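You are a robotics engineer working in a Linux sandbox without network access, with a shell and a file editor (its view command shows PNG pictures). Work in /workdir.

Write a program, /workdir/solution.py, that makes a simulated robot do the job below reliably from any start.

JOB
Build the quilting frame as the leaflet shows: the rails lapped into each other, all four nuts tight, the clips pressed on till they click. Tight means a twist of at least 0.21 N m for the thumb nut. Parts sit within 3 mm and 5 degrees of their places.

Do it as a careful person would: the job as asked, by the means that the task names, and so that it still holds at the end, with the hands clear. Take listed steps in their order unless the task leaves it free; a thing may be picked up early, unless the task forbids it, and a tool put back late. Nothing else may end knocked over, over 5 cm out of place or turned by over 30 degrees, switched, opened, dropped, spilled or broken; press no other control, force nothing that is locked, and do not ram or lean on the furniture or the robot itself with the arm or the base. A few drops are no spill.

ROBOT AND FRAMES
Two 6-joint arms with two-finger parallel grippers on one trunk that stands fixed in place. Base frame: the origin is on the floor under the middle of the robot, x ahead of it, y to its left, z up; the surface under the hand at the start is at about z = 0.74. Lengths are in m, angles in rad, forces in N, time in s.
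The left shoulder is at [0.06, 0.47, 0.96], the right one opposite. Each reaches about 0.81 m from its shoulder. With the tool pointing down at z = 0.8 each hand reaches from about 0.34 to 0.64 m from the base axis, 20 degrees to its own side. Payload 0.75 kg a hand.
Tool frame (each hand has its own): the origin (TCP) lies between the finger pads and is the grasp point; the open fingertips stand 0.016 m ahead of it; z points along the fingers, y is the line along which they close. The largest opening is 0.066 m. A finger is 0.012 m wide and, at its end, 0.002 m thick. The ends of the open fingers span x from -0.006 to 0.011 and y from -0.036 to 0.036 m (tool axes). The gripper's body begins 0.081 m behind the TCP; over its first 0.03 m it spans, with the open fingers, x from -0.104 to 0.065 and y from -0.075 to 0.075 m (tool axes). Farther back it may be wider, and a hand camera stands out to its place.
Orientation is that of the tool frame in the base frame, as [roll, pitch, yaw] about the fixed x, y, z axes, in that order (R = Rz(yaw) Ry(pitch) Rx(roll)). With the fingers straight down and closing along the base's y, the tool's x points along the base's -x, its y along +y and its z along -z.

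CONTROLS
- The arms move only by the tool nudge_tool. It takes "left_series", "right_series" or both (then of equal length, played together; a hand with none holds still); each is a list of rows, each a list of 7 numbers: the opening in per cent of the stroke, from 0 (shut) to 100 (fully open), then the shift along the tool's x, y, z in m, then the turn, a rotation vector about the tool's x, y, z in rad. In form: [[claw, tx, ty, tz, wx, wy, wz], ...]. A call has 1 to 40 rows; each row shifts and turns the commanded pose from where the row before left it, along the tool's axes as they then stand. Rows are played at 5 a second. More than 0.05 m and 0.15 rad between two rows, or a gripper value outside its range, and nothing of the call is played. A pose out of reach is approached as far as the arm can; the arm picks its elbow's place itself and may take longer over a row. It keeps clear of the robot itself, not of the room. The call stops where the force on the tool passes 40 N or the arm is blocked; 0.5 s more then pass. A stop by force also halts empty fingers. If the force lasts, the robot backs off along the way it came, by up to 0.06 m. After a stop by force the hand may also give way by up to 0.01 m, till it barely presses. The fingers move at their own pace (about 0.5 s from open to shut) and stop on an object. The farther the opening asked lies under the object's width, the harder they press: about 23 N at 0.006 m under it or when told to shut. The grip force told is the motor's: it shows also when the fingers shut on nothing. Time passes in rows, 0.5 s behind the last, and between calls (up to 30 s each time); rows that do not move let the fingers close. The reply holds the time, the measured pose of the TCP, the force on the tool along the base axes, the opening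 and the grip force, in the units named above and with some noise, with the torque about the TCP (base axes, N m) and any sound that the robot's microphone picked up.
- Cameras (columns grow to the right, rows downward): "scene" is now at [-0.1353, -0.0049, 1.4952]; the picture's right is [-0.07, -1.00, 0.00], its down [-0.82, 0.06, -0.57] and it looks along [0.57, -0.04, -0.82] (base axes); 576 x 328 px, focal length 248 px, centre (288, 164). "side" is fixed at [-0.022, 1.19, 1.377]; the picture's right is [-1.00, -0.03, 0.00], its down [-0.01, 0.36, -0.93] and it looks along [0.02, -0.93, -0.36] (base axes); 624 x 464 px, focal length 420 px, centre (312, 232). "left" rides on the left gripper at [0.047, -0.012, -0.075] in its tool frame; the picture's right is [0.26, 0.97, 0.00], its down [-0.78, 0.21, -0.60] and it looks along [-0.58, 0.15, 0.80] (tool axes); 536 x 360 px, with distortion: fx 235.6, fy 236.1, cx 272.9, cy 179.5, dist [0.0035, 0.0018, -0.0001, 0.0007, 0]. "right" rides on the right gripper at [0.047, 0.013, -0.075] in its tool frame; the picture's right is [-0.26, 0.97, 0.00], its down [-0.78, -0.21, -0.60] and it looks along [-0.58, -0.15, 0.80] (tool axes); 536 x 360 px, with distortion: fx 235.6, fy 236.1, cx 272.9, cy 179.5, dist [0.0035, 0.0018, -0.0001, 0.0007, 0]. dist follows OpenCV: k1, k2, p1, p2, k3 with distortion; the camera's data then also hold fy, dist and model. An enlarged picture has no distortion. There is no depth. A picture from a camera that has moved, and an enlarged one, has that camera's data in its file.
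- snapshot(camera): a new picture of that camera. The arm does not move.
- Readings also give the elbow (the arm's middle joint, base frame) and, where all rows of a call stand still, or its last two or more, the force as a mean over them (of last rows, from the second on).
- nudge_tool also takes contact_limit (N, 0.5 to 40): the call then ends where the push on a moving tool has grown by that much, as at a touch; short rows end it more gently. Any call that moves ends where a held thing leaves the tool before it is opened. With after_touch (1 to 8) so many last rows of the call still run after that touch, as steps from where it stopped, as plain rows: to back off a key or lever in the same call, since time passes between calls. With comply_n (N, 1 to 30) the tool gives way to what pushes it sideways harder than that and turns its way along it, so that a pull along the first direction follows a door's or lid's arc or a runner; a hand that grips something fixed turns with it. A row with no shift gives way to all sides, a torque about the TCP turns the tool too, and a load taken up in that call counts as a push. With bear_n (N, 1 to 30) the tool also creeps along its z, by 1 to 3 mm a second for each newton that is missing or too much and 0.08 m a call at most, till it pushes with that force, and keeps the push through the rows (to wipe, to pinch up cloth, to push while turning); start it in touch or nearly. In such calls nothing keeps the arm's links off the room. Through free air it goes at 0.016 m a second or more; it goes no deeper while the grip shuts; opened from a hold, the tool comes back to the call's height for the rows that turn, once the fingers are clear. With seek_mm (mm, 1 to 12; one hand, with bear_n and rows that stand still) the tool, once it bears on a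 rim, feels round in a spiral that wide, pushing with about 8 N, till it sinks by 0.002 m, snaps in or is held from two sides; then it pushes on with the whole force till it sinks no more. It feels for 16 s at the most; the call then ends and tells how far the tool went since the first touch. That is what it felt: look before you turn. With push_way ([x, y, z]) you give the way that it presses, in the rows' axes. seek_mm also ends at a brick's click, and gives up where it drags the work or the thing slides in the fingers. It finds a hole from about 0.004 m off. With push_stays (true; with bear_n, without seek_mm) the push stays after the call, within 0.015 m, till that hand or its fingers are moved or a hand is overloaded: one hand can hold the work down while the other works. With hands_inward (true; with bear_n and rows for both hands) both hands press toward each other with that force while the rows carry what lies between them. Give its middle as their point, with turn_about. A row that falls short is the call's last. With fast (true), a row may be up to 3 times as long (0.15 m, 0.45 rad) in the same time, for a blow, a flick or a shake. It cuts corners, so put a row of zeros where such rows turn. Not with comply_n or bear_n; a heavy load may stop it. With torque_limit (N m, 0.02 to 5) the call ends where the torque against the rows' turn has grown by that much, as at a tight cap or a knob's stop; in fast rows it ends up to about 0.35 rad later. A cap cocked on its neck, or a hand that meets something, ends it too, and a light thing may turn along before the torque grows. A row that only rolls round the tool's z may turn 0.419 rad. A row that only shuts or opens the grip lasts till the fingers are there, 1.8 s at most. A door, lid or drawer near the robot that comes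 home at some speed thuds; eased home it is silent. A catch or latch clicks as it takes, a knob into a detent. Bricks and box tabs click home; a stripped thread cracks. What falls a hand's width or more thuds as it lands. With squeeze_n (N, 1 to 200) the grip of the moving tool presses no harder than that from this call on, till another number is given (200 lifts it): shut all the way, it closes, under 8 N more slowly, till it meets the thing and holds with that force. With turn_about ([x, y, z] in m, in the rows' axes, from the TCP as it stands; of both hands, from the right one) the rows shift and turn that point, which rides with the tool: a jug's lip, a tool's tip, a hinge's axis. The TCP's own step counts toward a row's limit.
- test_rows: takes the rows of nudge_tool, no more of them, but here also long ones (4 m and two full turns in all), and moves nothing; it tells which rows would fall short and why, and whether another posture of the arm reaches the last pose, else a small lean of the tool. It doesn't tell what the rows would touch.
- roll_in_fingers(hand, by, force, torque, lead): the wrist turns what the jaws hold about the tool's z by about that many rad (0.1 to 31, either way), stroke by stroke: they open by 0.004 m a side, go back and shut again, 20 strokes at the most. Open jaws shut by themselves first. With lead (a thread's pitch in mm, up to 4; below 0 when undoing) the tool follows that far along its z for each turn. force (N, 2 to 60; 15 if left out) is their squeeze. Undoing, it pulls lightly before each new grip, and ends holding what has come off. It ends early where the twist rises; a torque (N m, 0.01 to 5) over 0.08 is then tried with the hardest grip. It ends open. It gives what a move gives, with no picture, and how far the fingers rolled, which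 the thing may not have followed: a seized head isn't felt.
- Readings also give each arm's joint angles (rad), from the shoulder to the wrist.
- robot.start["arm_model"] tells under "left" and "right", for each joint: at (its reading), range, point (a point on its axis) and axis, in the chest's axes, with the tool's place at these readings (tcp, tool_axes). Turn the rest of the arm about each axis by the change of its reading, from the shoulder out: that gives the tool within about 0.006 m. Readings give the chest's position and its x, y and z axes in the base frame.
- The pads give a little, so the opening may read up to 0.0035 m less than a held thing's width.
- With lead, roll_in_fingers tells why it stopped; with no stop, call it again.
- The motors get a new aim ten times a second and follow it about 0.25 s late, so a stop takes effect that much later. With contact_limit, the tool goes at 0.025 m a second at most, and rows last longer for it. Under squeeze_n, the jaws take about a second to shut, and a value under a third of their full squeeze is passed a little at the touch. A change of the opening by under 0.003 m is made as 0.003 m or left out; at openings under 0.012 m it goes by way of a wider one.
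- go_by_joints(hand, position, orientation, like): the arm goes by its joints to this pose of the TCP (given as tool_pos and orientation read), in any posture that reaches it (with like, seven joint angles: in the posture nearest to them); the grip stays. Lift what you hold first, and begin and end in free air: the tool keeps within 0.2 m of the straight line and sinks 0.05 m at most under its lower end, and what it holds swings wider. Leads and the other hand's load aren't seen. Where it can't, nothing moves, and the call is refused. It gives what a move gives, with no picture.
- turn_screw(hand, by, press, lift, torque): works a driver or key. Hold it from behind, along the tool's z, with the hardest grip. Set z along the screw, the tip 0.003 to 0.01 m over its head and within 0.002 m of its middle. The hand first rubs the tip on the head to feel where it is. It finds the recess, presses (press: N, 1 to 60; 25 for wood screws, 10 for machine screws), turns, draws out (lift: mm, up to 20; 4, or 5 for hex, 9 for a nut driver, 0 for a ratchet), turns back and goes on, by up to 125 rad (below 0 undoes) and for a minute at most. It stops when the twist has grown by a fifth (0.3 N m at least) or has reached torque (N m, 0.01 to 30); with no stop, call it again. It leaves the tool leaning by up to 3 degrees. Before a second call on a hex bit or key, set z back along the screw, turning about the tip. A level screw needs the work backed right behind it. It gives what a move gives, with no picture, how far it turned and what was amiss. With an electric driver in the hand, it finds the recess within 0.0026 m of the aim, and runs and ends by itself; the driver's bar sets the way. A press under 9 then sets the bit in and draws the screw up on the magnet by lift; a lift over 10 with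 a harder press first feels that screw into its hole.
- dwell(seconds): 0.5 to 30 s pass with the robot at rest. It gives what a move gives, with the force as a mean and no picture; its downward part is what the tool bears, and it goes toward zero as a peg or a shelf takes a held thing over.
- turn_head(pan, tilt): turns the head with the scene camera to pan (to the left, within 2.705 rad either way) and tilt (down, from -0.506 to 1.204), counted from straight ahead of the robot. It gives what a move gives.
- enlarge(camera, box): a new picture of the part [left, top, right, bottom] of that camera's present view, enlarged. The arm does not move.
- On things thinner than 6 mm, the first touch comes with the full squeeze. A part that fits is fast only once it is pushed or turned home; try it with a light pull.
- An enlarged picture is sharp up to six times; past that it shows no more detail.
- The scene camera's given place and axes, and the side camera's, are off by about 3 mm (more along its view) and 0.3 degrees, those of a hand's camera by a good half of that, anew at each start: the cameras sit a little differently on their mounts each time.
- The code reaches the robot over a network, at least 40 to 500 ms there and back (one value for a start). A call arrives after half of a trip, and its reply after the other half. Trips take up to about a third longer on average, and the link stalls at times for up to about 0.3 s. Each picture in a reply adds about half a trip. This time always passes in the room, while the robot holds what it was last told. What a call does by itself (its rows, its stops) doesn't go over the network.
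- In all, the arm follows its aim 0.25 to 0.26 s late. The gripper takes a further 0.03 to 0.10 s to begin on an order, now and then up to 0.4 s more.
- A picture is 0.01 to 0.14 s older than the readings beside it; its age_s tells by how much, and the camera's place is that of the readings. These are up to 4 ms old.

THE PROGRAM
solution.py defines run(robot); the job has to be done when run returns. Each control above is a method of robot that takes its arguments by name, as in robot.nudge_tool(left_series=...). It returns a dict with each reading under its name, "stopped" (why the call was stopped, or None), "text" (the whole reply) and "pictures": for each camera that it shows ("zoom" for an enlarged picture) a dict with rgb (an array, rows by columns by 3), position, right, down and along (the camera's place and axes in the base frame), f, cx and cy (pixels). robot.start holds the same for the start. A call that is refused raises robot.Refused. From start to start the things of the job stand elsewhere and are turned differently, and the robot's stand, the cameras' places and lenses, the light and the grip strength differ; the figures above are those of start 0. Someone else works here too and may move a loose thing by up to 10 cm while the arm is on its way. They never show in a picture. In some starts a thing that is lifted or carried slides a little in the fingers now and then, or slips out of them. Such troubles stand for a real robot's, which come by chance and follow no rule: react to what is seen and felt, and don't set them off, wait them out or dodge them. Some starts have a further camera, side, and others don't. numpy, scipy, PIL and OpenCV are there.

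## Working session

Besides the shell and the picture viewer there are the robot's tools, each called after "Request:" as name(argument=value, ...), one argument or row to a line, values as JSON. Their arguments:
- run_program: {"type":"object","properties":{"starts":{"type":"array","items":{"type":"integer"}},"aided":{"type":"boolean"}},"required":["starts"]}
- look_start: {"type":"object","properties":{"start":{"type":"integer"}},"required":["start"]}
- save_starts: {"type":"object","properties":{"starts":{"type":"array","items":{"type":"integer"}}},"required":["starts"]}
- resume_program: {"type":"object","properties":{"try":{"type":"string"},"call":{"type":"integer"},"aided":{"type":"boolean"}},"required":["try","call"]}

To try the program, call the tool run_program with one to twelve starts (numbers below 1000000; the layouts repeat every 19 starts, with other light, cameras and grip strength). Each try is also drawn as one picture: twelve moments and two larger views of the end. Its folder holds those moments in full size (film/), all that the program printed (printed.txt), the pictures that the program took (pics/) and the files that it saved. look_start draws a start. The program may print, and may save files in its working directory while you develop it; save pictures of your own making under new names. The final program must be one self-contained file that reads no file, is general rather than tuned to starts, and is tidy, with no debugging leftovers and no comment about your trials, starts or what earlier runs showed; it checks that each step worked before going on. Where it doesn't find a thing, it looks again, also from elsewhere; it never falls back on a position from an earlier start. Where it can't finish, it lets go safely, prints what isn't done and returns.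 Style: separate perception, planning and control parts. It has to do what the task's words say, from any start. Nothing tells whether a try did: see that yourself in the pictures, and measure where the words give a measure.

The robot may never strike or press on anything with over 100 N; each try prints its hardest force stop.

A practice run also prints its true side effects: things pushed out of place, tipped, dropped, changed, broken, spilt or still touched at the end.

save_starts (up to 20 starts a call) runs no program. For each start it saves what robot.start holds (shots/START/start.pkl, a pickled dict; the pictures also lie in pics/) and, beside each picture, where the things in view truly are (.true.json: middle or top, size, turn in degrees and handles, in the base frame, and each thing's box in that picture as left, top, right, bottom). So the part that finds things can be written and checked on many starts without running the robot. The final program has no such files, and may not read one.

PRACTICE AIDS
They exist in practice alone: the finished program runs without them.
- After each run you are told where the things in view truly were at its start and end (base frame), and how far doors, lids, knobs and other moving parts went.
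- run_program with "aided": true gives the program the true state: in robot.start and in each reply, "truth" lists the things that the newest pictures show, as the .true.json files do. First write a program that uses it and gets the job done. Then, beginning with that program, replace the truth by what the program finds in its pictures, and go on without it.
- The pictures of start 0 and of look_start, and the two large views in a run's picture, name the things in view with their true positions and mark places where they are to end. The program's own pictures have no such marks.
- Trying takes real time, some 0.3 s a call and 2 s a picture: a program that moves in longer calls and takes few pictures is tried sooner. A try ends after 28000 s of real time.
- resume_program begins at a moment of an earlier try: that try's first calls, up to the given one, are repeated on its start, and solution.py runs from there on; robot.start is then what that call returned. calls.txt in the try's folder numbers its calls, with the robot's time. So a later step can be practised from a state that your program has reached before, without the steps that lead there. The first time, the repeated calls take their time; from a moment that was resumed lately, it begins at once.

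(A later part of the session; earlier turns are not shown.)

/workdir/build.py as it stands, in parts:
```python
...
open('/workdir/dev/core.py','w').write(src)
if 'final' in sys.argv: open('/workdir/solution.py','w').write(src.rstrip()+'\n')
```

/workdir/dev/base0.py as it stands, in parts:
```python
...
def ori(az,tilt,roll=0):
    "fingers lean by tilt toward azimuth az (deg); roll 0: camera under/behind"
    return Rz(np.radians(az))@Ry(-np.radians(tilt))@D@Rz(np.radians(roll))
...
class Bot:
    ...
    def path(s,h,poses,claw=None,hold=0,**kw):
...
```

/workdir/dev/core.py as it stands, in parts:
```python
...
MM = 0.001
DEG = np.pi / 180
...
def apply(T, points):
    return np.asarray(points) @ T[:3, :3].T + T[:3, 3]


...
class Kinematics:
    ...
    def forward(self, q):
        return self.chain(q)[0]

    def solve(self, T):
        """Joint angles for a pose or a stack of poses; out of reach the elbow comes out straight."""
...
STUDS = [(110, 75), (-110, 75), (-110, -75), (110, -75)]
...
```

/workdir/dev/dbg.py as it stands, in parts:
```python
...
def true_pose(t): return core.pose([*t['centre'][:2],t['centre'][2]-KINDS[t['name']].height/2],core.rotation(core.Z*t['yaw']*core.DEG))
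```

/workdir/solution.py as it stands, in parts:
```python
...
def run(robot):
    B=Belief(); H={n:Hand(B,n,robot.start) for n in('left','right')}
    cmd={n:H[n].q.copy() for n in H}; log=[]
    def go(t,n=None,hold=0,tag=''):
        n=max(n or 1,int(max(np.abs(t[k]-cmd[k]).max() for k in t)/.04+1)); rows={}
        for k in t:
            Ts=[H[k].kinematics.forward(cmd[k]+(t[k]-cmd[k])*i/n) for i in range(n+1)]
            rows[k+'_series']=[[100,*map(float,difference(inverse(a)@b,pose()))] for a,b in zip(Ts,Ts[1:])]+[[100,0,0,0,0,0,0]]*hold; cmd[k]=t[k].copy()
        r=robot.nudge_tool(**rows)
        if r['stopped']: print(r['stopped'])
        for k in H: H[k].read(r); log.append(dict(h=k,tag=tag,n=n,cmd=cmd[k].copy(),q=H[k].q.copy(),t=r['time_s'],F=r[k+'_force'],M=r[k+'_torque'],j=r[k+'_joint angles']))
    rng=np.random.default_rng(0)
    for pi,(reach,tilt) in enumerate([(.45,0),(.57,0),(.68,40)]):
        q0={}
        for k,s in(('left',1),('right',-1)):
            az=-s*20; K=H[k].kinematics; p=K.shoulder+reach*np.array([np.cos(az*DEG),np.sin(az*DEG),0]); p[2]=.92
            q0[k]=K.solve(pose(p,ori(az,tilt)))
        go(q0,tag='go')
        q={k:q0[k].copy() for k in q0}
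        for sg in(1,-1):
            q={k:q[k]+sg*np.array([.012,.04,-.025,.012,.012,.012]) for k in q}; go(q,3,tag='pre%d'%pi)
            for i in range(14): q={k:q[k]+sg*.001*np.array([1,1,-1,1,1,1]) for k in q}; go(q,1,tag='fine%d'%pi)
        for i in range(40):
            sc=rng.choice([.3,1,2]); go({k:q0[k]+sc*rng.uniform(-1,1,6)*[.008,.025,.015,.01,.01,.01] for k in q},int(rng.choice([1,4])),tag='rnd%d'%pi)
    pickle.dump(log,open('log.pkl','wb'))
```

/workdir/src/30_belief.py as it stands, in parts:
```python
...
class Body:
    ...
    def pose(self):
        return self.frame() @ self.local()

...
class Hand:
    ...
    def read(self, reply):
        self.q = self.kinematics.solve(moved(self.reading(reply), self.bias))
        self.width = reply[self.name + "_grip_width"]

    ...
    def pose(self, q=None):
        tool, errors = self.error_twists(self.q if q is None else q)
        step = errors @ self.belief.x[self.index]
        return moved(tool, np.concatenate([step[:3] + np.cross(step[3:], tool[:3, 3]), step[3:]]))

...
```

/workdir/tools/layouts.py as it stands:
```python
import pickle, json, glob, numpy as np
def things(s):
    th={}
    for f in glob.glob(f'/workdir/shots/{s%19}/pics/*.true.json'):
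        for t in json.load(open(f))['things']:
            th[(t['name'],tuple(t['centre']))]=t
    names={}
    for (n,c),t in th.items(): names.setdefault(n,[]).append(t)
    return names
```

View /workdir/tmp/a.png

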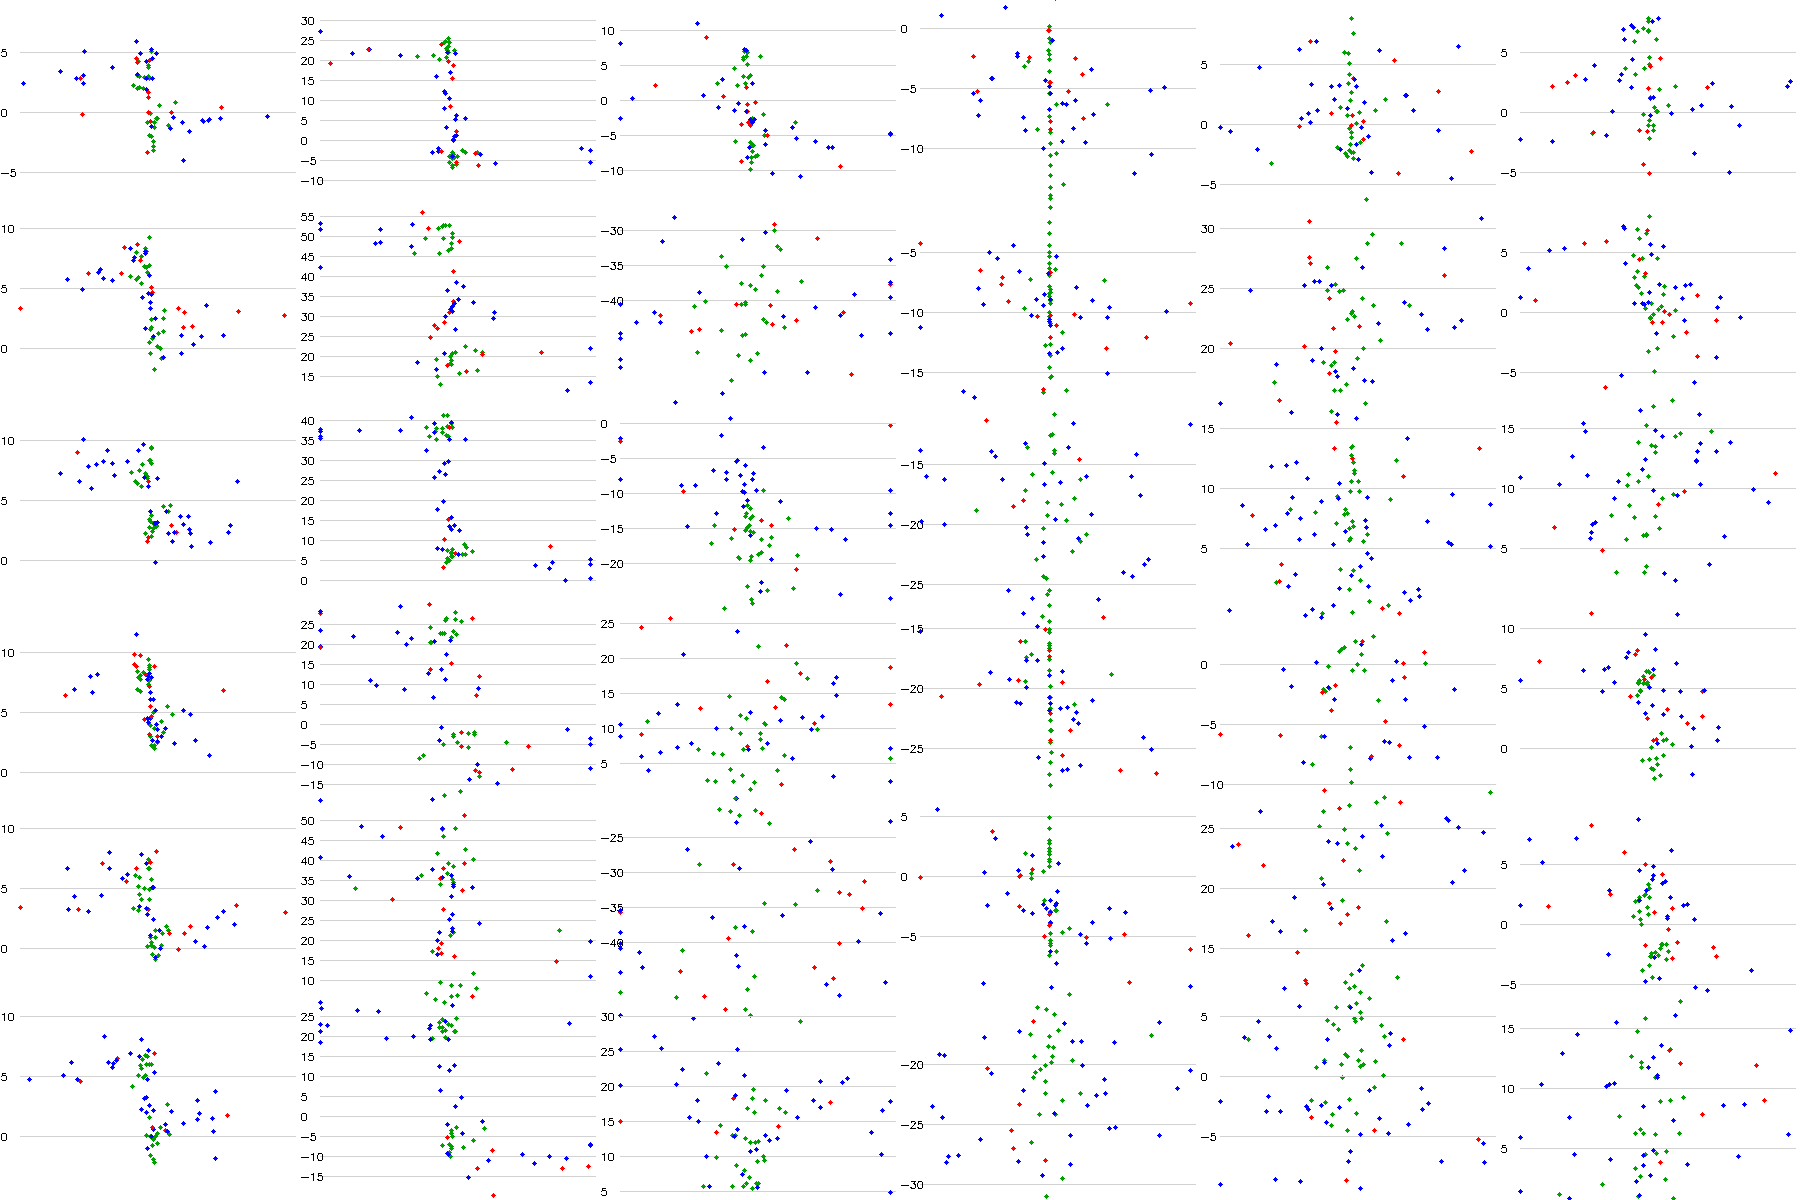

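```bash
cd /workdir && cat > tmp/j2.py <<'E'
import pickle,numpy as np,cv2
np.set_printoptions(precision=1,suppress=True,linewidth=200,floatmode='fixed')
L=[e for e in pickle.load(open(f'runs/012_start4/log.pkl','rb')) if e['h']=='right' and e['tag'][-1]=='1'][:31]
j0=np.array(L[0]['j'])[[0,1,3,4,5,6]]
for e in L:
    j=np.array(e['j'])[[0,1,3,4,5,6]]
    print(e['tag'],'%.1f'%e['t'],((j-j0)*1e3).round().astype(int),(e['q']-j)*1e3,e['F'])
E
python3 tmp/j2.py
```

```text
pre1 106.1 [0 0 0 0 0 0] [ 0.2 -7.3 11.4 -0.1 -5.1  2.2] [-6.1, -1.8, -0.8]
fine1 107.2 [ 0  1 -2  0  0  2] [ 1.1 -9.8 16.6 -1.0 -8.9  3.0] [-6.6, -2.3, 0.3]
fine1 108.3 [1 1 0 0 0 4] [ 1.4 -9.6 15.5 -1.0 -8.0  2.4] [0.5, -0.2, 1.0]
fine1 109.6 [ 3  1  5  2 -3  5] [ 1.3 -5.7  8.8 -1.9 -3.2  3.3] [-5.0, -2.6, -0.4]
fine1 110.8 [ 5  1  9  2 -3  5] [ 0.1 -9.6 16.1 -0.9 -9.6  2.1] [-3.0, -0.9, -0.2]
fine1 111.9 [5 1 3 2 0 5] [ 0.5 -9.3 17.6 -0.9 -8.3  2.6] [-6.7, -2.6, -0.3]
fine1 113.0 [7 3 2 4 2 7] [  1.6 -10.0  15.3  -2.8  -8.4   3.7] [-5.9, -2.6, -2.1]
fine1 114.1 [8 3 3 4 0 9] [  1.6 -10.9  16.4  -2.8  -7.6   2.6] [1.6, 1.3, 0.7]
fine1 115.4 [ 8  3  3  4  2 11] [ 1.2 -6.5 10.6 -0.7 -4.3  0.5] [-5.3, -1.8, -0.4]
fine1 116.5 [10  5 -2  4  5 11] [ 1.9 -6.7 10.6 -0.6 -4.1  3.3] [-6.1, -2.5, -0.8]
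fine1 117.5 [10  5 -2  4  5 12] [ 2.0 -9.1 15.2 -0.6 -8.3  2.3] [-5.1, -1.6, -0.4]
fine1 118.8 [ 12  22 -33   7  26  14] [ 0.9 -7.8 13.4 -0.4 -5.9  2.0] [-2.9, -1.6, 0.1]
fine1 119.8 [ 12  24 -33   7  26  14] [ 1.3 -9.3 13.0 -0.4 -6.0  2.3] [-3.4, -1.7, 0.4]
fine1 121.1 [ 15  22 -33   7  26  16] [ 0.3 -7.2 13.8 -0.3 -7.0  2.3] [0.7, -0.9, 1.6]
fine1 122.2 [ 15  22 -24   7  21  16] [  0.6 -10.0  16.0   0.7  -9.4   2.6] [2.6, 1.1, 1.3]
pre1 124.0 [ 7 10  0  2  9  9] [ 0.5 -9.3 13.7  0.5 -6.6  2.8] [8.4, 2.9, 0.6]
fine1 125.1 [7 8 2 2 9 9] [ 0.7 -8.3 14.1 -0.6 -7.9  1.0] [8.5, 2.9, 0.5]
fine1 126.2 [7 8 2 2 7 9] [ 0.7 -7.4 11.7 -0.6 -4.4  0.9] [8.1, 2.8, -0.6]
fine1 127.3 [5 7 3 2 7 7] [ 0.9 -7.7 11.2 -0.7 -3.6  1.2] [7.7, 3.2, -0.1]
fine1 128.4 [ 5 -7 26 -2 -7  5] [ 0.7 -9.4 13.9  0.2 -6.5  2.5] [7.8, 3.6, 0.5]
fine1 129.5 [ 5 -7 26 -2 -9  5] [ 0.5 -8.9 12.5  0.2 -3.7  2.3] [0.9, 1.3, -1.1]
fine1 130.6 [ 3 -7 19 -2 -3  4] [  0.1 -10.5  17.2   0.0  -9.7   0.9] [-0.8, -0.7, -1.1]
fine1 131.7 [ 1 -7 14 -2  0  2] [  0.2 -10.1  13.8  -0.0  -6.6   1.0] [-1.7, 0.3, -2.1]
fine1 132.8 [-2 -7  9 -2  2  0] [ 1.5 -6.2  7.5 -0.1 -2.3  1.4] [-2.5, -0.7, -1.9]
fine1 133.9 [-2 -7  9 -2  2 -2] [  0.1 -11.0  15.1  -0.1  -7.0   2.0] [0.8, -0.4, -1.5]
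fine1 135.2 [-6 -7 -5 -5  9 -3] [  2.2 -11.5  16.8  -1.2  -8.3   2.8] [0.9, 0.6, -0.3]
fine1 136.2 [-6 -7 -5 -9  9 -3] [  2.1 -10.9  16.0  -0.2  -8.1   2.4] [2.7, 1.2, 0.5]
fine1 137.3 [-6 -9 -5 -9  9 -3] [ 1.9 -9.1 16.2 -0.2 -8.0  2.2] [3.0, 1.4, 1.0]
fine1 138.6 [-6 -9 -5 -9  9 -5] [ 1.0 -6.6  8.9 -0.2 -3.3  3.3] [1.6, 1.3, -0.5]
fine1 139.7 [-9 -9 -2 -9  5 -7] [ 1.4 -8.7 14.3 -0.3 -5.5  2.6] [2.4, 1.2, 0.6]
rnd1 140.8 [-11 -11  17   4   0   4] [ 1.0 -8.7 14.4 -0.9 -7.8  2.3] [3.1, 1.1, 0.5]
```

```bash
cd /workdir && python3 - <<'E'
s=open('solution.py').read()
s=s[:s.index("    rng=np.random")]+'''    rng=np.random.default_rng(0)
    def post(k,reach,tilt,z,az=20,roll=0):
        az=az*(-1 if k=='left' else 1); K=H[k].kinematics; p=K.shoulder+reach*np.array([np.cos(az*DEG),np.sin(az*DEG),0]); p[2]=z
        return K.solve(pose(p,ori(az,tilt,roll)))
    for k in H:
        cmd[k]=post(k,.35,0,1.02); T=H[k].kinematics.forward(cmd[k])
        r=robot.go_by_joints(hand=k,position=T[:3,3].tolist(),orientation=Rotation.from_matrix(T[:3,:3]).as_euler('xyz').tolist())
    print(r['text'][-300:])
    for pi,P in enumerate([(.3,0,.92),(.4,0,.9,10,60),(.5,0,.9),(.55,0,.9),(.6,30,.9),(.66,40,.9,5),(.7,60,.95,5,180-20),(.3,0,.92)]):
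        q0={k:post(k,*P) for k in H}
        go(q0,tag='go')
        for i in range(8):
            sg=rng.choice([-1,1],6); a=np.array([.02,.06,.04,.02,.02,.02])*sg
            go({k:q0[k]-a*.7 for k in q0},tag='x'); go({k:q0[k]+a*.3 for k in q0},4,tag='ramp%d'%pi)
    pickle.dump(log,open('log.pkl','wb'))
'''
open('solution.py','w').write(s)
E
cat > tmp/j3.py <<'E'
import pickle,numpy as np,glob
np.set_printoptions(precision=0,suppress=True,linewidth=200,formatter={'float':lambda x:'%5.1f'%x})
for f in sorted(glob.glob('runs/013*/log.pkl')):
  for h in('left','right'):
    L=[e for e in pickle.load(open(f,'rb')) if e['h']==h]; print(f,h)
    for p in range(8):
        I=[i for i,e in enumerate(L) if e['tag']=='ramp%d'%p]
        sg=np.array([np.sign(L[i]['cmd']-L[i-1]['cmd']) for i in I]); e=np.array([L[i]['cmd']-L[i]['q'] for i in I])*1e3
        R=[np.linalg.lstsq(np.c_[np.ones(8),sg[:,j]],e[:,j],rcond=None) for j in range(6)]
        print(p,np.array([r[0][0] for r in R]),np.array([r[0][1] for r in R]),np.array([np.sqrt(r[1].sum()/6) for r in R]))
E
```

```text
(no output)
```

Request:
run_program(
  starts=[3,4],
  aided=true,
)

```text
start 3: the program crashed; ended at 144 s after 105 calls; force stops 0; side effects: none; picture: runs/013_start3/film.png
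truly, at the start (base frame, m): frame base middle [0.535, -0.056, 0.797], turned -13.0 degrees; long rail middle [0.505, 0.149, 0.757], turned -11.0 degrees; short rail middle [0.526, 0.255, 0.757], turned -11.0 degrees; long rail middle [0.515, 0.202, 0.757], turned -11.0 degrees; short rail middle [0.459, 0.339, 0.757], turned 167.0 degrees; turned leg middle [0.612, -0.269, 0.778], turned -90.0 degrees; washer middle [0.462, -0.269, 0.757], turned -90.0 degrees; turned leg middle [0.612, -0.323, 0.778], turned -90.0 degrees; washer middle [0.462, -0.323, 0.757], turned -90.0 degrees; turned leg middle [0.631, -0.384, 0.778], turned -63.0 degrees; washer middle [0.462, -0.377, 0.757], turned -90.0 degrees; turned leg middle [0.612, -0.431, 0.778], turned -90.0 degrees; washer middle [0.462, -0.431, 0.757], turned -90.0 degrees; thumb nut middle [0.568, -0.252, 0.756], turned -67.0 degrees; quilt clip middle [0.387, -0.269, 0.756], turned 0.0 degrees; thumb nut middle [0.516, -0.301, 0.756], turned -32.0 degrees
truly, at the end (base frame, m): frame base middle [0.535, -0.056, 0.797], turned -13.0 degrees; long rail middle [0.505, 0.149, 0.757], turned -11.0 degrees; short rail middle [0.526, 0.255, 0.757], turned -11.0 degrees; long rail middle [0.515, 0.202, 0.757], turned -11.0 degrees; short rail middle [0.459, 0.339, 0.757], turned 167.0 degrees; turned leg middle [0.612, -0.269, 0.778], turned -90.0 degrees; turned leg middle [0.612, -0.323, 0.778], turned -90.0 degrees; turned leg middle [0.631, -0.384, 0.778], turned -63.0 degrees; turned leg middle [0.612, -0.431, 0.778], turned -90.0 degrees; thumb nut middle [0.568, -0.252, 0.756], turned -67.0 degrees; quilt clip middle [0.387, -0.269, 0.756], turned 0.0 degrees; thumb nut middle [0.516, -0.301, 0.756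], turned -32.0 degrees; quilt clip middle [0.387, -0.323, 0.756], turned 0.0 degrees; thumb nut middle [0.552, -0.384, 0.756], turned -173.0 degrees; quilt clip middle [0.387, -0.377, 0.756], turned 0.0 degrees; thumb nut middle [0.551, -0.44, 0.756], turned -64.0 degrees
1, 0.07, 0.01]
right_grip_width: 0.066
right_gripper_force: 0.1
right_joint angles: [0.351, -0.021, 0.0, 1.731, -0.002, 1.436, 0.005]
right_elbow: [0.11, -0.452, 1.261]
chest position: [0.0, 0.0001, 0.96]
chest axes: [[1.0, 0.0, 0.0], [0.0, 1.0, 0.0], [0.0, 0.0, 1.0]]
head pan, tilt: [-0.077, 0.672]
Traceback (most recent call last):
  File "solution.py", line 26, in run
    go(q0,tag='go')
    ~~^^^^^^^^^^^^^
  File "solution.py", line 13, in go
    r=robot.nudge_tool(**rows)
Refused: the rows must be a list of 1 to 40 entries

start 4: the program crashed; ended at 174 s after 105 calls; force stops 0; side effects: none; picture: runs/013_start4/film.png
truly, at the start (base frame, m): frame base middle [0.543, 0.01, 0.797], turned -171.0 degrees; long rail middle [0.555, 0.206, 0.757], turned -12.0 degrees; short rail middle [0.578, 0.312, 0.757], turned -12.0 degrees; long rail middle [0.566, 0.259, 0.757], turned -12.0 degrees; short rail middle [0.589, 0.365, 0.757], turned -12.0 degrees; turned leg middle [0.648, -0.227, 0.778], turned 30.0 degrees; washer middle [0.512, -0.219, 0.757], turned -90.0 degrees; turned leg middle [0.662, -0.273, 0.778], turned -90.0 degrees; washer middle [0.512, -0.273, 0.757], turned -90.0 degrees; turned leg middle [0.632, -0.328, 0.778], turned -44.0 degrees; washer middle [0.512, -0.327, 0.757], turned -90.0 degrees; turned leg middle [0.625, -0.385, 0.778], turned 98.0 degrees; washer middle [0.512, -0.381, 0.757], turned -90.0 degrees; thumb nut middle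 [0.594, -0.205, 0.756], turned -163.0 degrees; quilt clip middle [0.437, -0.219, 0.756], turned 0.0 degrees; thumb nut middle [0.587, -0.273, 0.756], turned -90.0 degrees
truly, at the end (base frame, m): frame base middle [0.543, 0.01, 0.797], turned -171.0 degrees; long rail middle [0.555, 0.206, 0.757], turned -12.0 degrees; short rail middle [0.578, 0.312, 0.757], turned -12.0 degrees; long rail middle [0.566, 0.259, 0.757], turned -12.0 degrees; short rail middle [0.589, 0.365, 0.757], turned -12.0 degrees; turned leg middle [0.648, -0.227, 0.778], turned 30.0 degrees; turned leg middle [0.662, -0.273, 0.778], turned -90.0 degrees; turned leg middle [0.632, -0.328, 0.778], turned -44.0 degrees; turned leg middle [0.625, -0.385, 0.778], turned 98.0 degrees; thumb nut middle [0.594, -0.205, 0.756], turned -163.0 degrees; quilt clip middle [0.437, -0.219, 0.756], turned 0.0 degrees; thumb nut middle [0.587, -0.273, 0.756], turned -90.0 degrees; quilt clip middle [0.437, -0.273, 0.756], turned 0.0 degrees; thumb nut middle [0.587, -0.327, 0.756], turned -90.0 degrees; quilt clip middle [0.437, -0.327, 0.756], turned 0.0 degrees; thumb nut middle [0.57, -0.402, 0.756], turned 78.0 degrees
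, 0.11, 0.01]
right_grip_width: 0.066
right_gripper_force: 0.0
right_joint angles: [0.351, 0.005, 0.0, 1.73, 0.003, 1.44, 0.009]
right_elbow: [0.117, -0.449, 1.2598]
chest position: [-0.0001, 0.0001, 0.96]
chest axes: [[1.0, 0.0, 0.0], [0.0, 1.0, 0.0], [0.0, 0.0, 1.0]]
head pan, tilt: [0.087, 0.668]
Traceback (most recent call last):
  File "solution.py", line 26, in run
    go(q0,tag='go')
    ~~^^^^^^^^^^^^^
  File "solution.py", line 13, in go
    r=robot.nudge_tool(**rows)
Refused: the rows must be a list of 1 to 40 entries
```

```bash
cd /workdir && python3 tmp/j3.py
```

```text
(no output)
```

```bash
cd /workdir && cat >> dev/dbg.py <<'E'

import pickle, traceback, time
class Spy:
    """logs every call and reply"""
    def __init__(s,robot): s._r=robot; s.start=robot.start; s.Refused=robot.Refused; s.log=[]; s.truth=robot.start.get('truth')
    def __getattr__(s,name):
        f=getattr(s._r,name)
        def g(**kw):
            r=f(**kw); s.log.append((name,kw,r)); s.truth=r.get('truth') or s.truth; return r
        return g
NOTES=[]
def harness(main):
    def run(robot):
        spy=Spy(robot)
        try: main(spy)
        except Exception: print(traceback.format_exc(limit=-3))
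        pickle.dump(dict(start=spy.start,log=spy.log,notes=NOTES),open('log.pkl','wb'))
    return run
def extra(r): return [l for l in r['text'].split('\n') if not l.startswith(('time_s','left_','right_','chest','head pan'))]
E
python3 - <<'E'
s=open('/workdir/solution.py').read()
s=s.replace("        r=robot.nudge_tool(**rows)\n","        for i in range(0,n+hold,40): r=robot.nudge_tool(**{k:v[i:i+40] for k,v in rows.items()})\n").replace("    print(r['text'][-300:])\n","")
open('/workdir/solution.py','w').write(s)
E
sed -i 's/runs\/013/runs\/014/' tmp/j3.py
```

```text
(no output)
```

Request:
run_program(
  starts=[3,4],
  aided=true,
)

```text
start 3: the program ran to its end; ended at 215 s after 140 calls; force stops 0; side effects: none; picture: runs/014_start3/film.png
truly, at the start (base frame, m): frame base middle [0.535, -0.056, 0.797], turned -13.0 degrees; long rail middle [0.505, 0.149, 0.757], turned -11.0 degrees; short rail middle [0.526, 0.255, 0.757], turned -11.0 degrees; long rail middle [0.515, 0.202, 0.757], turned -11.0 degrees; short rail middle [0.459, 0.339, 0.757], turned 167.0 degrees; turned leg middle [0.612, -0.269, 0.778], turned -90.0 degrees; washer middle [0.462, -0.269, 0.757], turned -90.0 degrees; turned leg middle [0.612, -0.323, 0.778], turned -90.0 degrees; washer middle [0.462, -0.323, 0.757], turned -90.0 degrees; turned leg middle [0.631, -0.384, 0.778], turned -63.0 degrees; washer middle [0.462, -0.377, 0.757], turned -90.0 degrees; turned leg middle [0.612, -0.431, 0.778], turned -90.0 degrees; washer middle [0.462, -0.431, 0.757], turned -90.0 degrees; thumb nut middle [0.568, -0.252, 0.756], turned -67.0 degrees; quilt clip middle [0.387, -0.269, 0.756], turned 0.0 degrees; thumb nut middle [0.516, -0.301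, 0.756], turned -32.0 degrees
truly, at the end (base frame, m): frame base middle [0.535, -0.056, 0.797], turned -13.0 degrees; long rail middle [0.505, 0.149, 0.757], turned -11.0 degrees; short rail middle [0.526, 0.255, 0.757], turned -11.0 degrees; long rail middle [0.515, 0.202, 0.757], turned -11.0 degrees; short rail middle [0.459, 0.339, 0.757], turned 167.0 degrees; turned leg middle [0.612, -0.269, 0.778], turned -90.0 degrees; washer middle [0.462, -0.269, 0.757], turned -90.0 degrees; turned leg middle [0.612, -0.323, 0.778], turned -90.0 degrees; washer middle [0.462, -0.323, 0.757], turned -90.0 degrees; turned leg middle [0.631, -0.384, 0.778], turned -63.0 degrees; washer middle [0.462, -0.377, 0.757], turned -90.0 degrees; turned leg middle [0.612, -0.431, 0.778], turned -90.0 degrees; washer middle [0.462, -0.431, 0.757], turned -90.0 degrees; thumb nut middle [0.568, -0.252, 0.756], turned -67.0 degrees; quilt clip middle [0.387, -0.269, 0.756], turned 0.0 degrees; thumb nut middle [0.516, -0.301, 0.756], turned -32.0 degrees

start 4: the program ran to its end; ended at 252 s after 140 calls; force stops 0; side effects: none; picture: runs/014_start4/film.png
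truly, at the start (base frame, m): frame base middle [0.543, 0.01, 0.797], turned -171.0 degrees; long rail middle [0.555, 0.206, 0.757], turned -12.0 degrees; short rail middle [0.578, 0.312, 0.757], turned -12.0 degrees; long rail middle [0.566, 0.259, 0.757], turned -12.0 degrees; short rail middle [0.589, 0.365, 0.757], turned -12.0 degrees; turned leg middle [0.648, -0.227, 0.778], turned 30.0 degrees; washer middle [0.512, -0.219, 0.757], turned -90.0 degrees; turned leg middle [0.662, -0.273, 0.778], turned -90.0 degrees; washer middle [0.512, -0.273, 0.757], turned -90.0 degrees; turned leg middle [0.632, -0.328, 0.778], turned -44.0 degrees; washer middle [0.512, -0.327, 0.757], turned -90.0 degrees; turned leg middle [0.625, -0.385, 0.778], turned 98.0 degrees; washer middle [0.512, -0.381, 0.757], turned -90.0 degrees; thumb nut middle [0.594, -0.205, 0.756], turned -163.0 degrees; quilt clip middle [0.437, -0.219, 0.756], turned 0.0 degrees; thumb nut middle [0.587, -0.273, 0.756], turned -90.0 degrees
truly, at the end (base frame, m): frame base middle [0.543, 0.01, 0.797], turned -171.0 degrees; long rail middle [0.555, 0.206, 0.757], turned -12.0 degrees; short rail middle [0.578, 0.312, 0.757], turned -12.0 degrees; long rail middle [0.566, 0.259, 0.757], turned -12.0 degrees; short rail middle [0.589, 0.365, 0.757], turned -12.0 degrees; turned leg middle [0.648, -0.227, 0.778], turned 30.0 degrees; washer middle [0.512, -0.219, 0.757], turned -90.0 degrees; turned leg middle [0.662, -0.273, 0.778], turned -90.0 degrees; washer middle [0.512, -0.273, 0.757], turned -90.0 degrees; turned leg middle [0.632, -0.328, 0.778], turned -44.0 degrees; washer middle [0.512, -0.327, 0.757], turned -90.0 degrees; turned leg middle [0.625, -0.385, 0.778], turned 98.0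 degrees; washer middle [0.512, -0.381, 0.757], turned -90.0 degrees; thumb nut middle [0.594, -0.205, 0.756], turned -163.0 degrees; quilt clip middle [0.437, -0.219, 0.756], turned 0.0 degrees; thumb nut middle [0.587, -0.273, 0.756], turned -90.0 degrees
```

```bash
cd /workdir && python3 tmp/j3.py
```

```text
runs/014_start3/log.pkl left
0 [ -2.0  -6.9  -7.6   2.4  -5.3  -3.7] [  3.3   8.7   8.7   3.3   2.7   0.8] [  1.6   1.5   1.9   2.3   3.3   3.3]
1 [ -1.2 -12.5  -9.5   2.6  -2.9  -3.4] [  2.2  12.8   7.9   2.2   3.2   2.9] [  1.2   0.9   2.2   2.5   2.1   2.2]
2 [ -1.4 -16.5 -11.0   2.8  -2.7  -3.2] [  2.1  15.5   7.9   3.3   4.8   3.4] [  1.0   1.8   2.7   1.0   2.6   2.2]
3 [ -1.2 -16.3 -18.2   1.1   0.3  -2.9] [  2.6  15.8   3.2   3.4   1.7   1.8] [  1.1   3.2   4.1   1.6   1.8   1.6]
4 [ -0.1 -17.4 -12.4   3.9  -5.2  -3.1] [  2.5  16.9   8.4   2.7   2.1   1.4] [  1.5   1.3   4.7   4.1   4.7   4.0]
5 [ -1.0 -19.7 -12.2   6.6  -6.2  -5.6] [  2.5  16.3   6.9   4.5   4.3   3.5] [  1.4   2.1   5.0   4.7   7.1   5.5]
6 [ -0.7 -22.4  -7.2  20.2  -8.0 -16.2] [  2.8  17.9   5.1   3.9   0.8   2.9] [  0.7   1.4   4.4  14.0   5.9  14.0]
7 [ -3.4  -9.5  -4.8   6.0  -5.7  -6.4] [  4.4  10.2   8.3   4.6   2.1   2.0] [  1.8   1.6   1.9   2.7   2.1   3.3]
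runs/014_start3/log.pkl right
0 [ -3.9  -7.1  -9.3   0.7  -2.3  -3.4] [  3.3   9.3   7.6   2.2   2.2   2.0] [  0.7   0.7   1.4   0.7   2.4   2.7]
1 [ -1.3  -9.7 -13.0   0.8   1.2  -0.6] [  3.4  13.1   5.3   2.2   2.2   0.4] [  0.7   2.0   2.3   2.4   2.6   4.3]
2 [ -2.7 -14.9 -18.2  -0.1   2.3  -2.8] [  3.5  15.8  10.2   2.2   3.6   2.5] [  1.2   2.7   3.6   2.1   3.1   3.5]
3 [ -2.4 -15.0 -21.3   0.1   3.5  -3.3] [  3.0  17.1   7.0   4.2   3.8   2.9] [  1.0   3.6   6.9   1.0   4.2   2.6]
4 [ -1.7 -16.3 -16.5   4.3  -2.6  -4.8] [  2.8  16.9  10.0  -0.1   3.7   2.4] [  1.1   1.3   2.7   2.9   4.7   3.8]
5 [ -0.8 -17.1 -20.0   4.4   0.6  -1.9] [  2.3  16.6   6.9  -0.0   2.5   0.7] [  1.4   1.3   4.2   4.5   4.9   3.3]
6 [ -0.2 -22.4 -10.1   6.3  -3.6   4.9] [  2.1  17.3   5.0   6.4   0.5 -14.1] [  1.7   1.8   3.2  18.3   4.3  14.3]
7 [ -1.5  -8.1  -8.8   4.7  -4.5  -0.5] [  2.4   9.0   7.3   3.0   1.7   2.7] [  2.2   2.2   2.4   2.2   3.5   2.9]
runs/014_start4/log.pkl left
0 [  0.2  -5.6  -8.4   0.1  -3.4  -0.9] [  1.9   9.7   6.8   2.2   1.3   0.9] [  2.2   1.6   1.8   2.3   1.3   1.9]
1 [ -0.3 -11.9 -10.8  -0.0  -1.6  -1.4] [  3.1  15.0   6.1   2.1   3.5   1.3] [  1.6   1.6   3.8   2.5   2.3   1.7]
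2 [ -2.0 -14.5 -10.7   1.7   1.3  -2.8] [  3.6  15.4   1.0   2.7   5.2   2.5] [  0.9   3.0   4.3   1.6   3.5   2.6]
3 [ -1.1 -12.1 -25.2  -0.8   5.0  -2.2] [  3.4  17.9   1.9   3.6   1.7   2.5] [  1.5   3.0   3.1   1.6   2.9   1.2]
4 [ -0.3 -16.0 -14.4   3.7  -3.4  -4.8] [  3.1  16.5   8.7   1.9   4.7   2.8] [  1.3   2.8   5.0   4.3   2.8   3.2]
5 [  0.3 -18.2 -14.7   2.5  -3.3  -3.4] [  3.1  16.4   7.4   5.3   2.3   1.3] [  1.1   2.6   3.2   4.0   1.9   5.6]
6 [ -0.8 -22.5  -7.5   9.7  -7.4 -10.9] [  2.7  20.2   2.3  -7.3   1.1   1.2] [  1.2   3.2   5.6   5.2   4.1   9.3]
7 [ -2.7  -5.7  -5.8   5.2  -4.3  -4.5] [  2.9   8.5   4.5   0.8   1.1   2.8] [  2.6   2.2   2.6   1.6   2.9   5.5]
runs/014_start4/log.pkl right
0 [ -1.4  -4.6  -9.7   0.3  -3.1  -2.1] [  2.0   9.2   6.9   2.3   3.7   3.5] [  2.8   2.6   1.4   2.5   1.7   4.5]
1 [ -1.9  -6.7 -15.0   1.5   0.6  -2.8] [  2.3  13.2   4.3   2.4   1.2   2.2] [  1.9   2.3   2.5   1.5   2.2   2.1]
2 [ -2.1 -12.6 -16.7   0.8   1.2  -3.3] [  2.8  16.5   5.9   2.7   3.7   2.4] [  0.9   1.7   2.7   1.5   3.2   1.8]
3 [ -1.5 -13.8 -23.1   1.3   3.3  -3.6] [  2.0  18.4   3.5   2.0   1.3   3.4] [  1.3   3.1   7.0   2.2   4.4   1.5]
4 [  0.1 -15.5 -16.3   3.4  -1.8  -2.3] [  1.5  15.4   4.9   2.0   1.1   4.7] [  2.0   1.0   2.4   3.2   3.8   3.9]
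5 [  0.7 -15.1 -21.8   4.4   1.1  -2.0] [  2.4  16.5   5.1   1.4   3.3   3.9] [  1.5   1.2   2.1   3.7   3.3   3.6]
6 [ -0.8 -20.1 -14.5  20.4  -3.9 -11.6] [  2.1  17.6   4.9   8.7   4.1  -1.4] [  1.4   2.5   4.3  10.8   2.2  12.3]
7 [  1.0  -4.4 -10.8   4.4  -5.2  -0.1] [  2.5   9.9   7.1   2.9   2.6   1.3] [  0.9   1.1   1.2   2.6   2.1   2.6]
```

```bash
cd /workdir
cat > tmp/lay.py <<'E'
import sys; sys.path[:0]=['tools','dev']
from layouts import *
from dbg import *
from core import *
for s in range(19):
    th=things(s); b=th['frame base'][0]; T=true_pose(b); P=apply(T,[(x*MM,y*MM,0) for x,y in STUDS])[:,:2]
    dR=np.linalg.norm(P-[.06,-.47],axis=1); dL=np.linalg.norm(P-[.06,.47],axis=1); o=np.argsort(dR)
    f=lambda n,sy:np.array(sorted(np.hypot(t['centre'][0]-.06,t['centre'][1]-sy) for t in th.get(n,[])))
    print(s,b['centre'][:2],b['yaw'],dR[o],dL[o],'rails',f('long rail',.47),f('short rail',.47),'legs',f('turned leg',-.47)[-1:])
E
python3 tmp/lay.py
```

```text
0 [0.5, -0.099] -17.0 [0.46 0.59 0.59 0.7 ] [0.68 0.85 0.59 0.78] rails [0.57 0.6 ] [0.51 0.54] legs [0.57]
1 [0.429, -0.015] 2.0 [0.46 0.59 0.62 0.72] [0.62 0.49 0.74 0.63] rails [0.38 0.44] [0.27 0.35] legs [0.52]
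2 [0.476, -0.001] -159.0 [0.49 0.58 0.7  0.76] [0.67 0.53 0.74 0.61] rails [0.41 0.47] [0.4  0.42] legs [0.59]
3 [0.535, -0.056] -13.0 [0.51 0.64 0.65 0.76] [0.67 0.58 0.84 0.77] rails [0.53 0.55] [0.42 0.51] legs [0.59]
4 [0.543, 0.01] -171.0 [0.55 0.65 0.74 0.81] [0.67 0.54 0.79 0.69] rails [0.55 0.56] [0.54 0.54] legs [0.64]
5 [0.421, -0.103] -81.0 [0.39 0.53 0.54 0.64] [0.76 0.81 0.55 0.62] rails [0.45 0.49] [0.37 0.41] legs [0.51]
6 [0.425, 0.049] 103.0 [0.51 0.63 0.67 0.76] [0.63 0.69 0.43 0.51] rails [0.38 0.41] [0.36 0.41] legs [0.54]
7 [0.395, -0.081] 5.0 [0.38 0.5  0.56 0.64] [0.68 0.53 0.76 0.64] rails [0.44 0.46] [0.4  0.42] legs [0.5]
8 [0.522, 0.046] 99.0 [0.57 0.69 0.72 0.82] [0.68 0.76 0.49 0.6 ] rails [0.42 0.45] [0.36 0.41] legs [0.58]
9 [0.452, -0.075] -4.0 [0.43 0.56 0.59 0.69] [0.67 0.54 0.8  0.7 ] rails [0.5  0.51] [0.45 0.46] legs [0.51]
10 [0.55, -0.004] -103.0 [0.54 0.64 0.74 0.81] [0.69 0.8  0.56 0.7 ] rails [0.57 0.59] [0.54 0.55] legs [0.65]
11 [0.459, -0.005] -80.0 [0.49 0.62 0.64 0.74] [0.69 0.75 0.49 0.58] rails [0.47 0.5 ] [0.37 0.44] legs [0.56]
12 [0.555, -0.017] -81.0 [0.55 0.68 0.69 0.8 ] [0.75 0.56 0.83 0.66] rails [0.5  0.52] [0.48 0.49] legs [0.6]
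13 [0.49, -0.076] -90.0 [0.45 0.58 0.62 0.71] [0.75 0.83 0.56 0.67] rails [0.51 0.59] [0.49 0.51] legs [0.59]
14 [0.597, -0.114] 80.0 [0.51 0.64 0.68 0.77] [0.81 0.92 0.67 0.8 ] rails [0.57 0.63] [0.54 0.56] legs [0.61]
15 [0.567, -0.118] -5.0 [0.48 0.59 0.67 0.75] [0.76 0.65 0.91 0.81] rails [0.58 0.66] [0.44 0.6 ] legs [0.63]
16 [0.491, 0.046] 17.0 [0.54 0.63 0.73 0.81] [0.63 0.49 0.73 0.61] rails [0.51 0.53] [0.42 0.5 ] legs [0.62]
17 [0.466, -0.075] -169.0 [0.43 0.53 0.63 0.7 ] [0.71 0.57 0.8  0.67] rails [0.45 0.49] [0.34 0.42] legs [0.54]
18 [0.457, -0.003] 83.0 [0.48 0.58 0.67 0.75] [0.65 0.75 0.49 0.61] rails [0.43 0.46] [0.36 0.41] legs [0.52]
```

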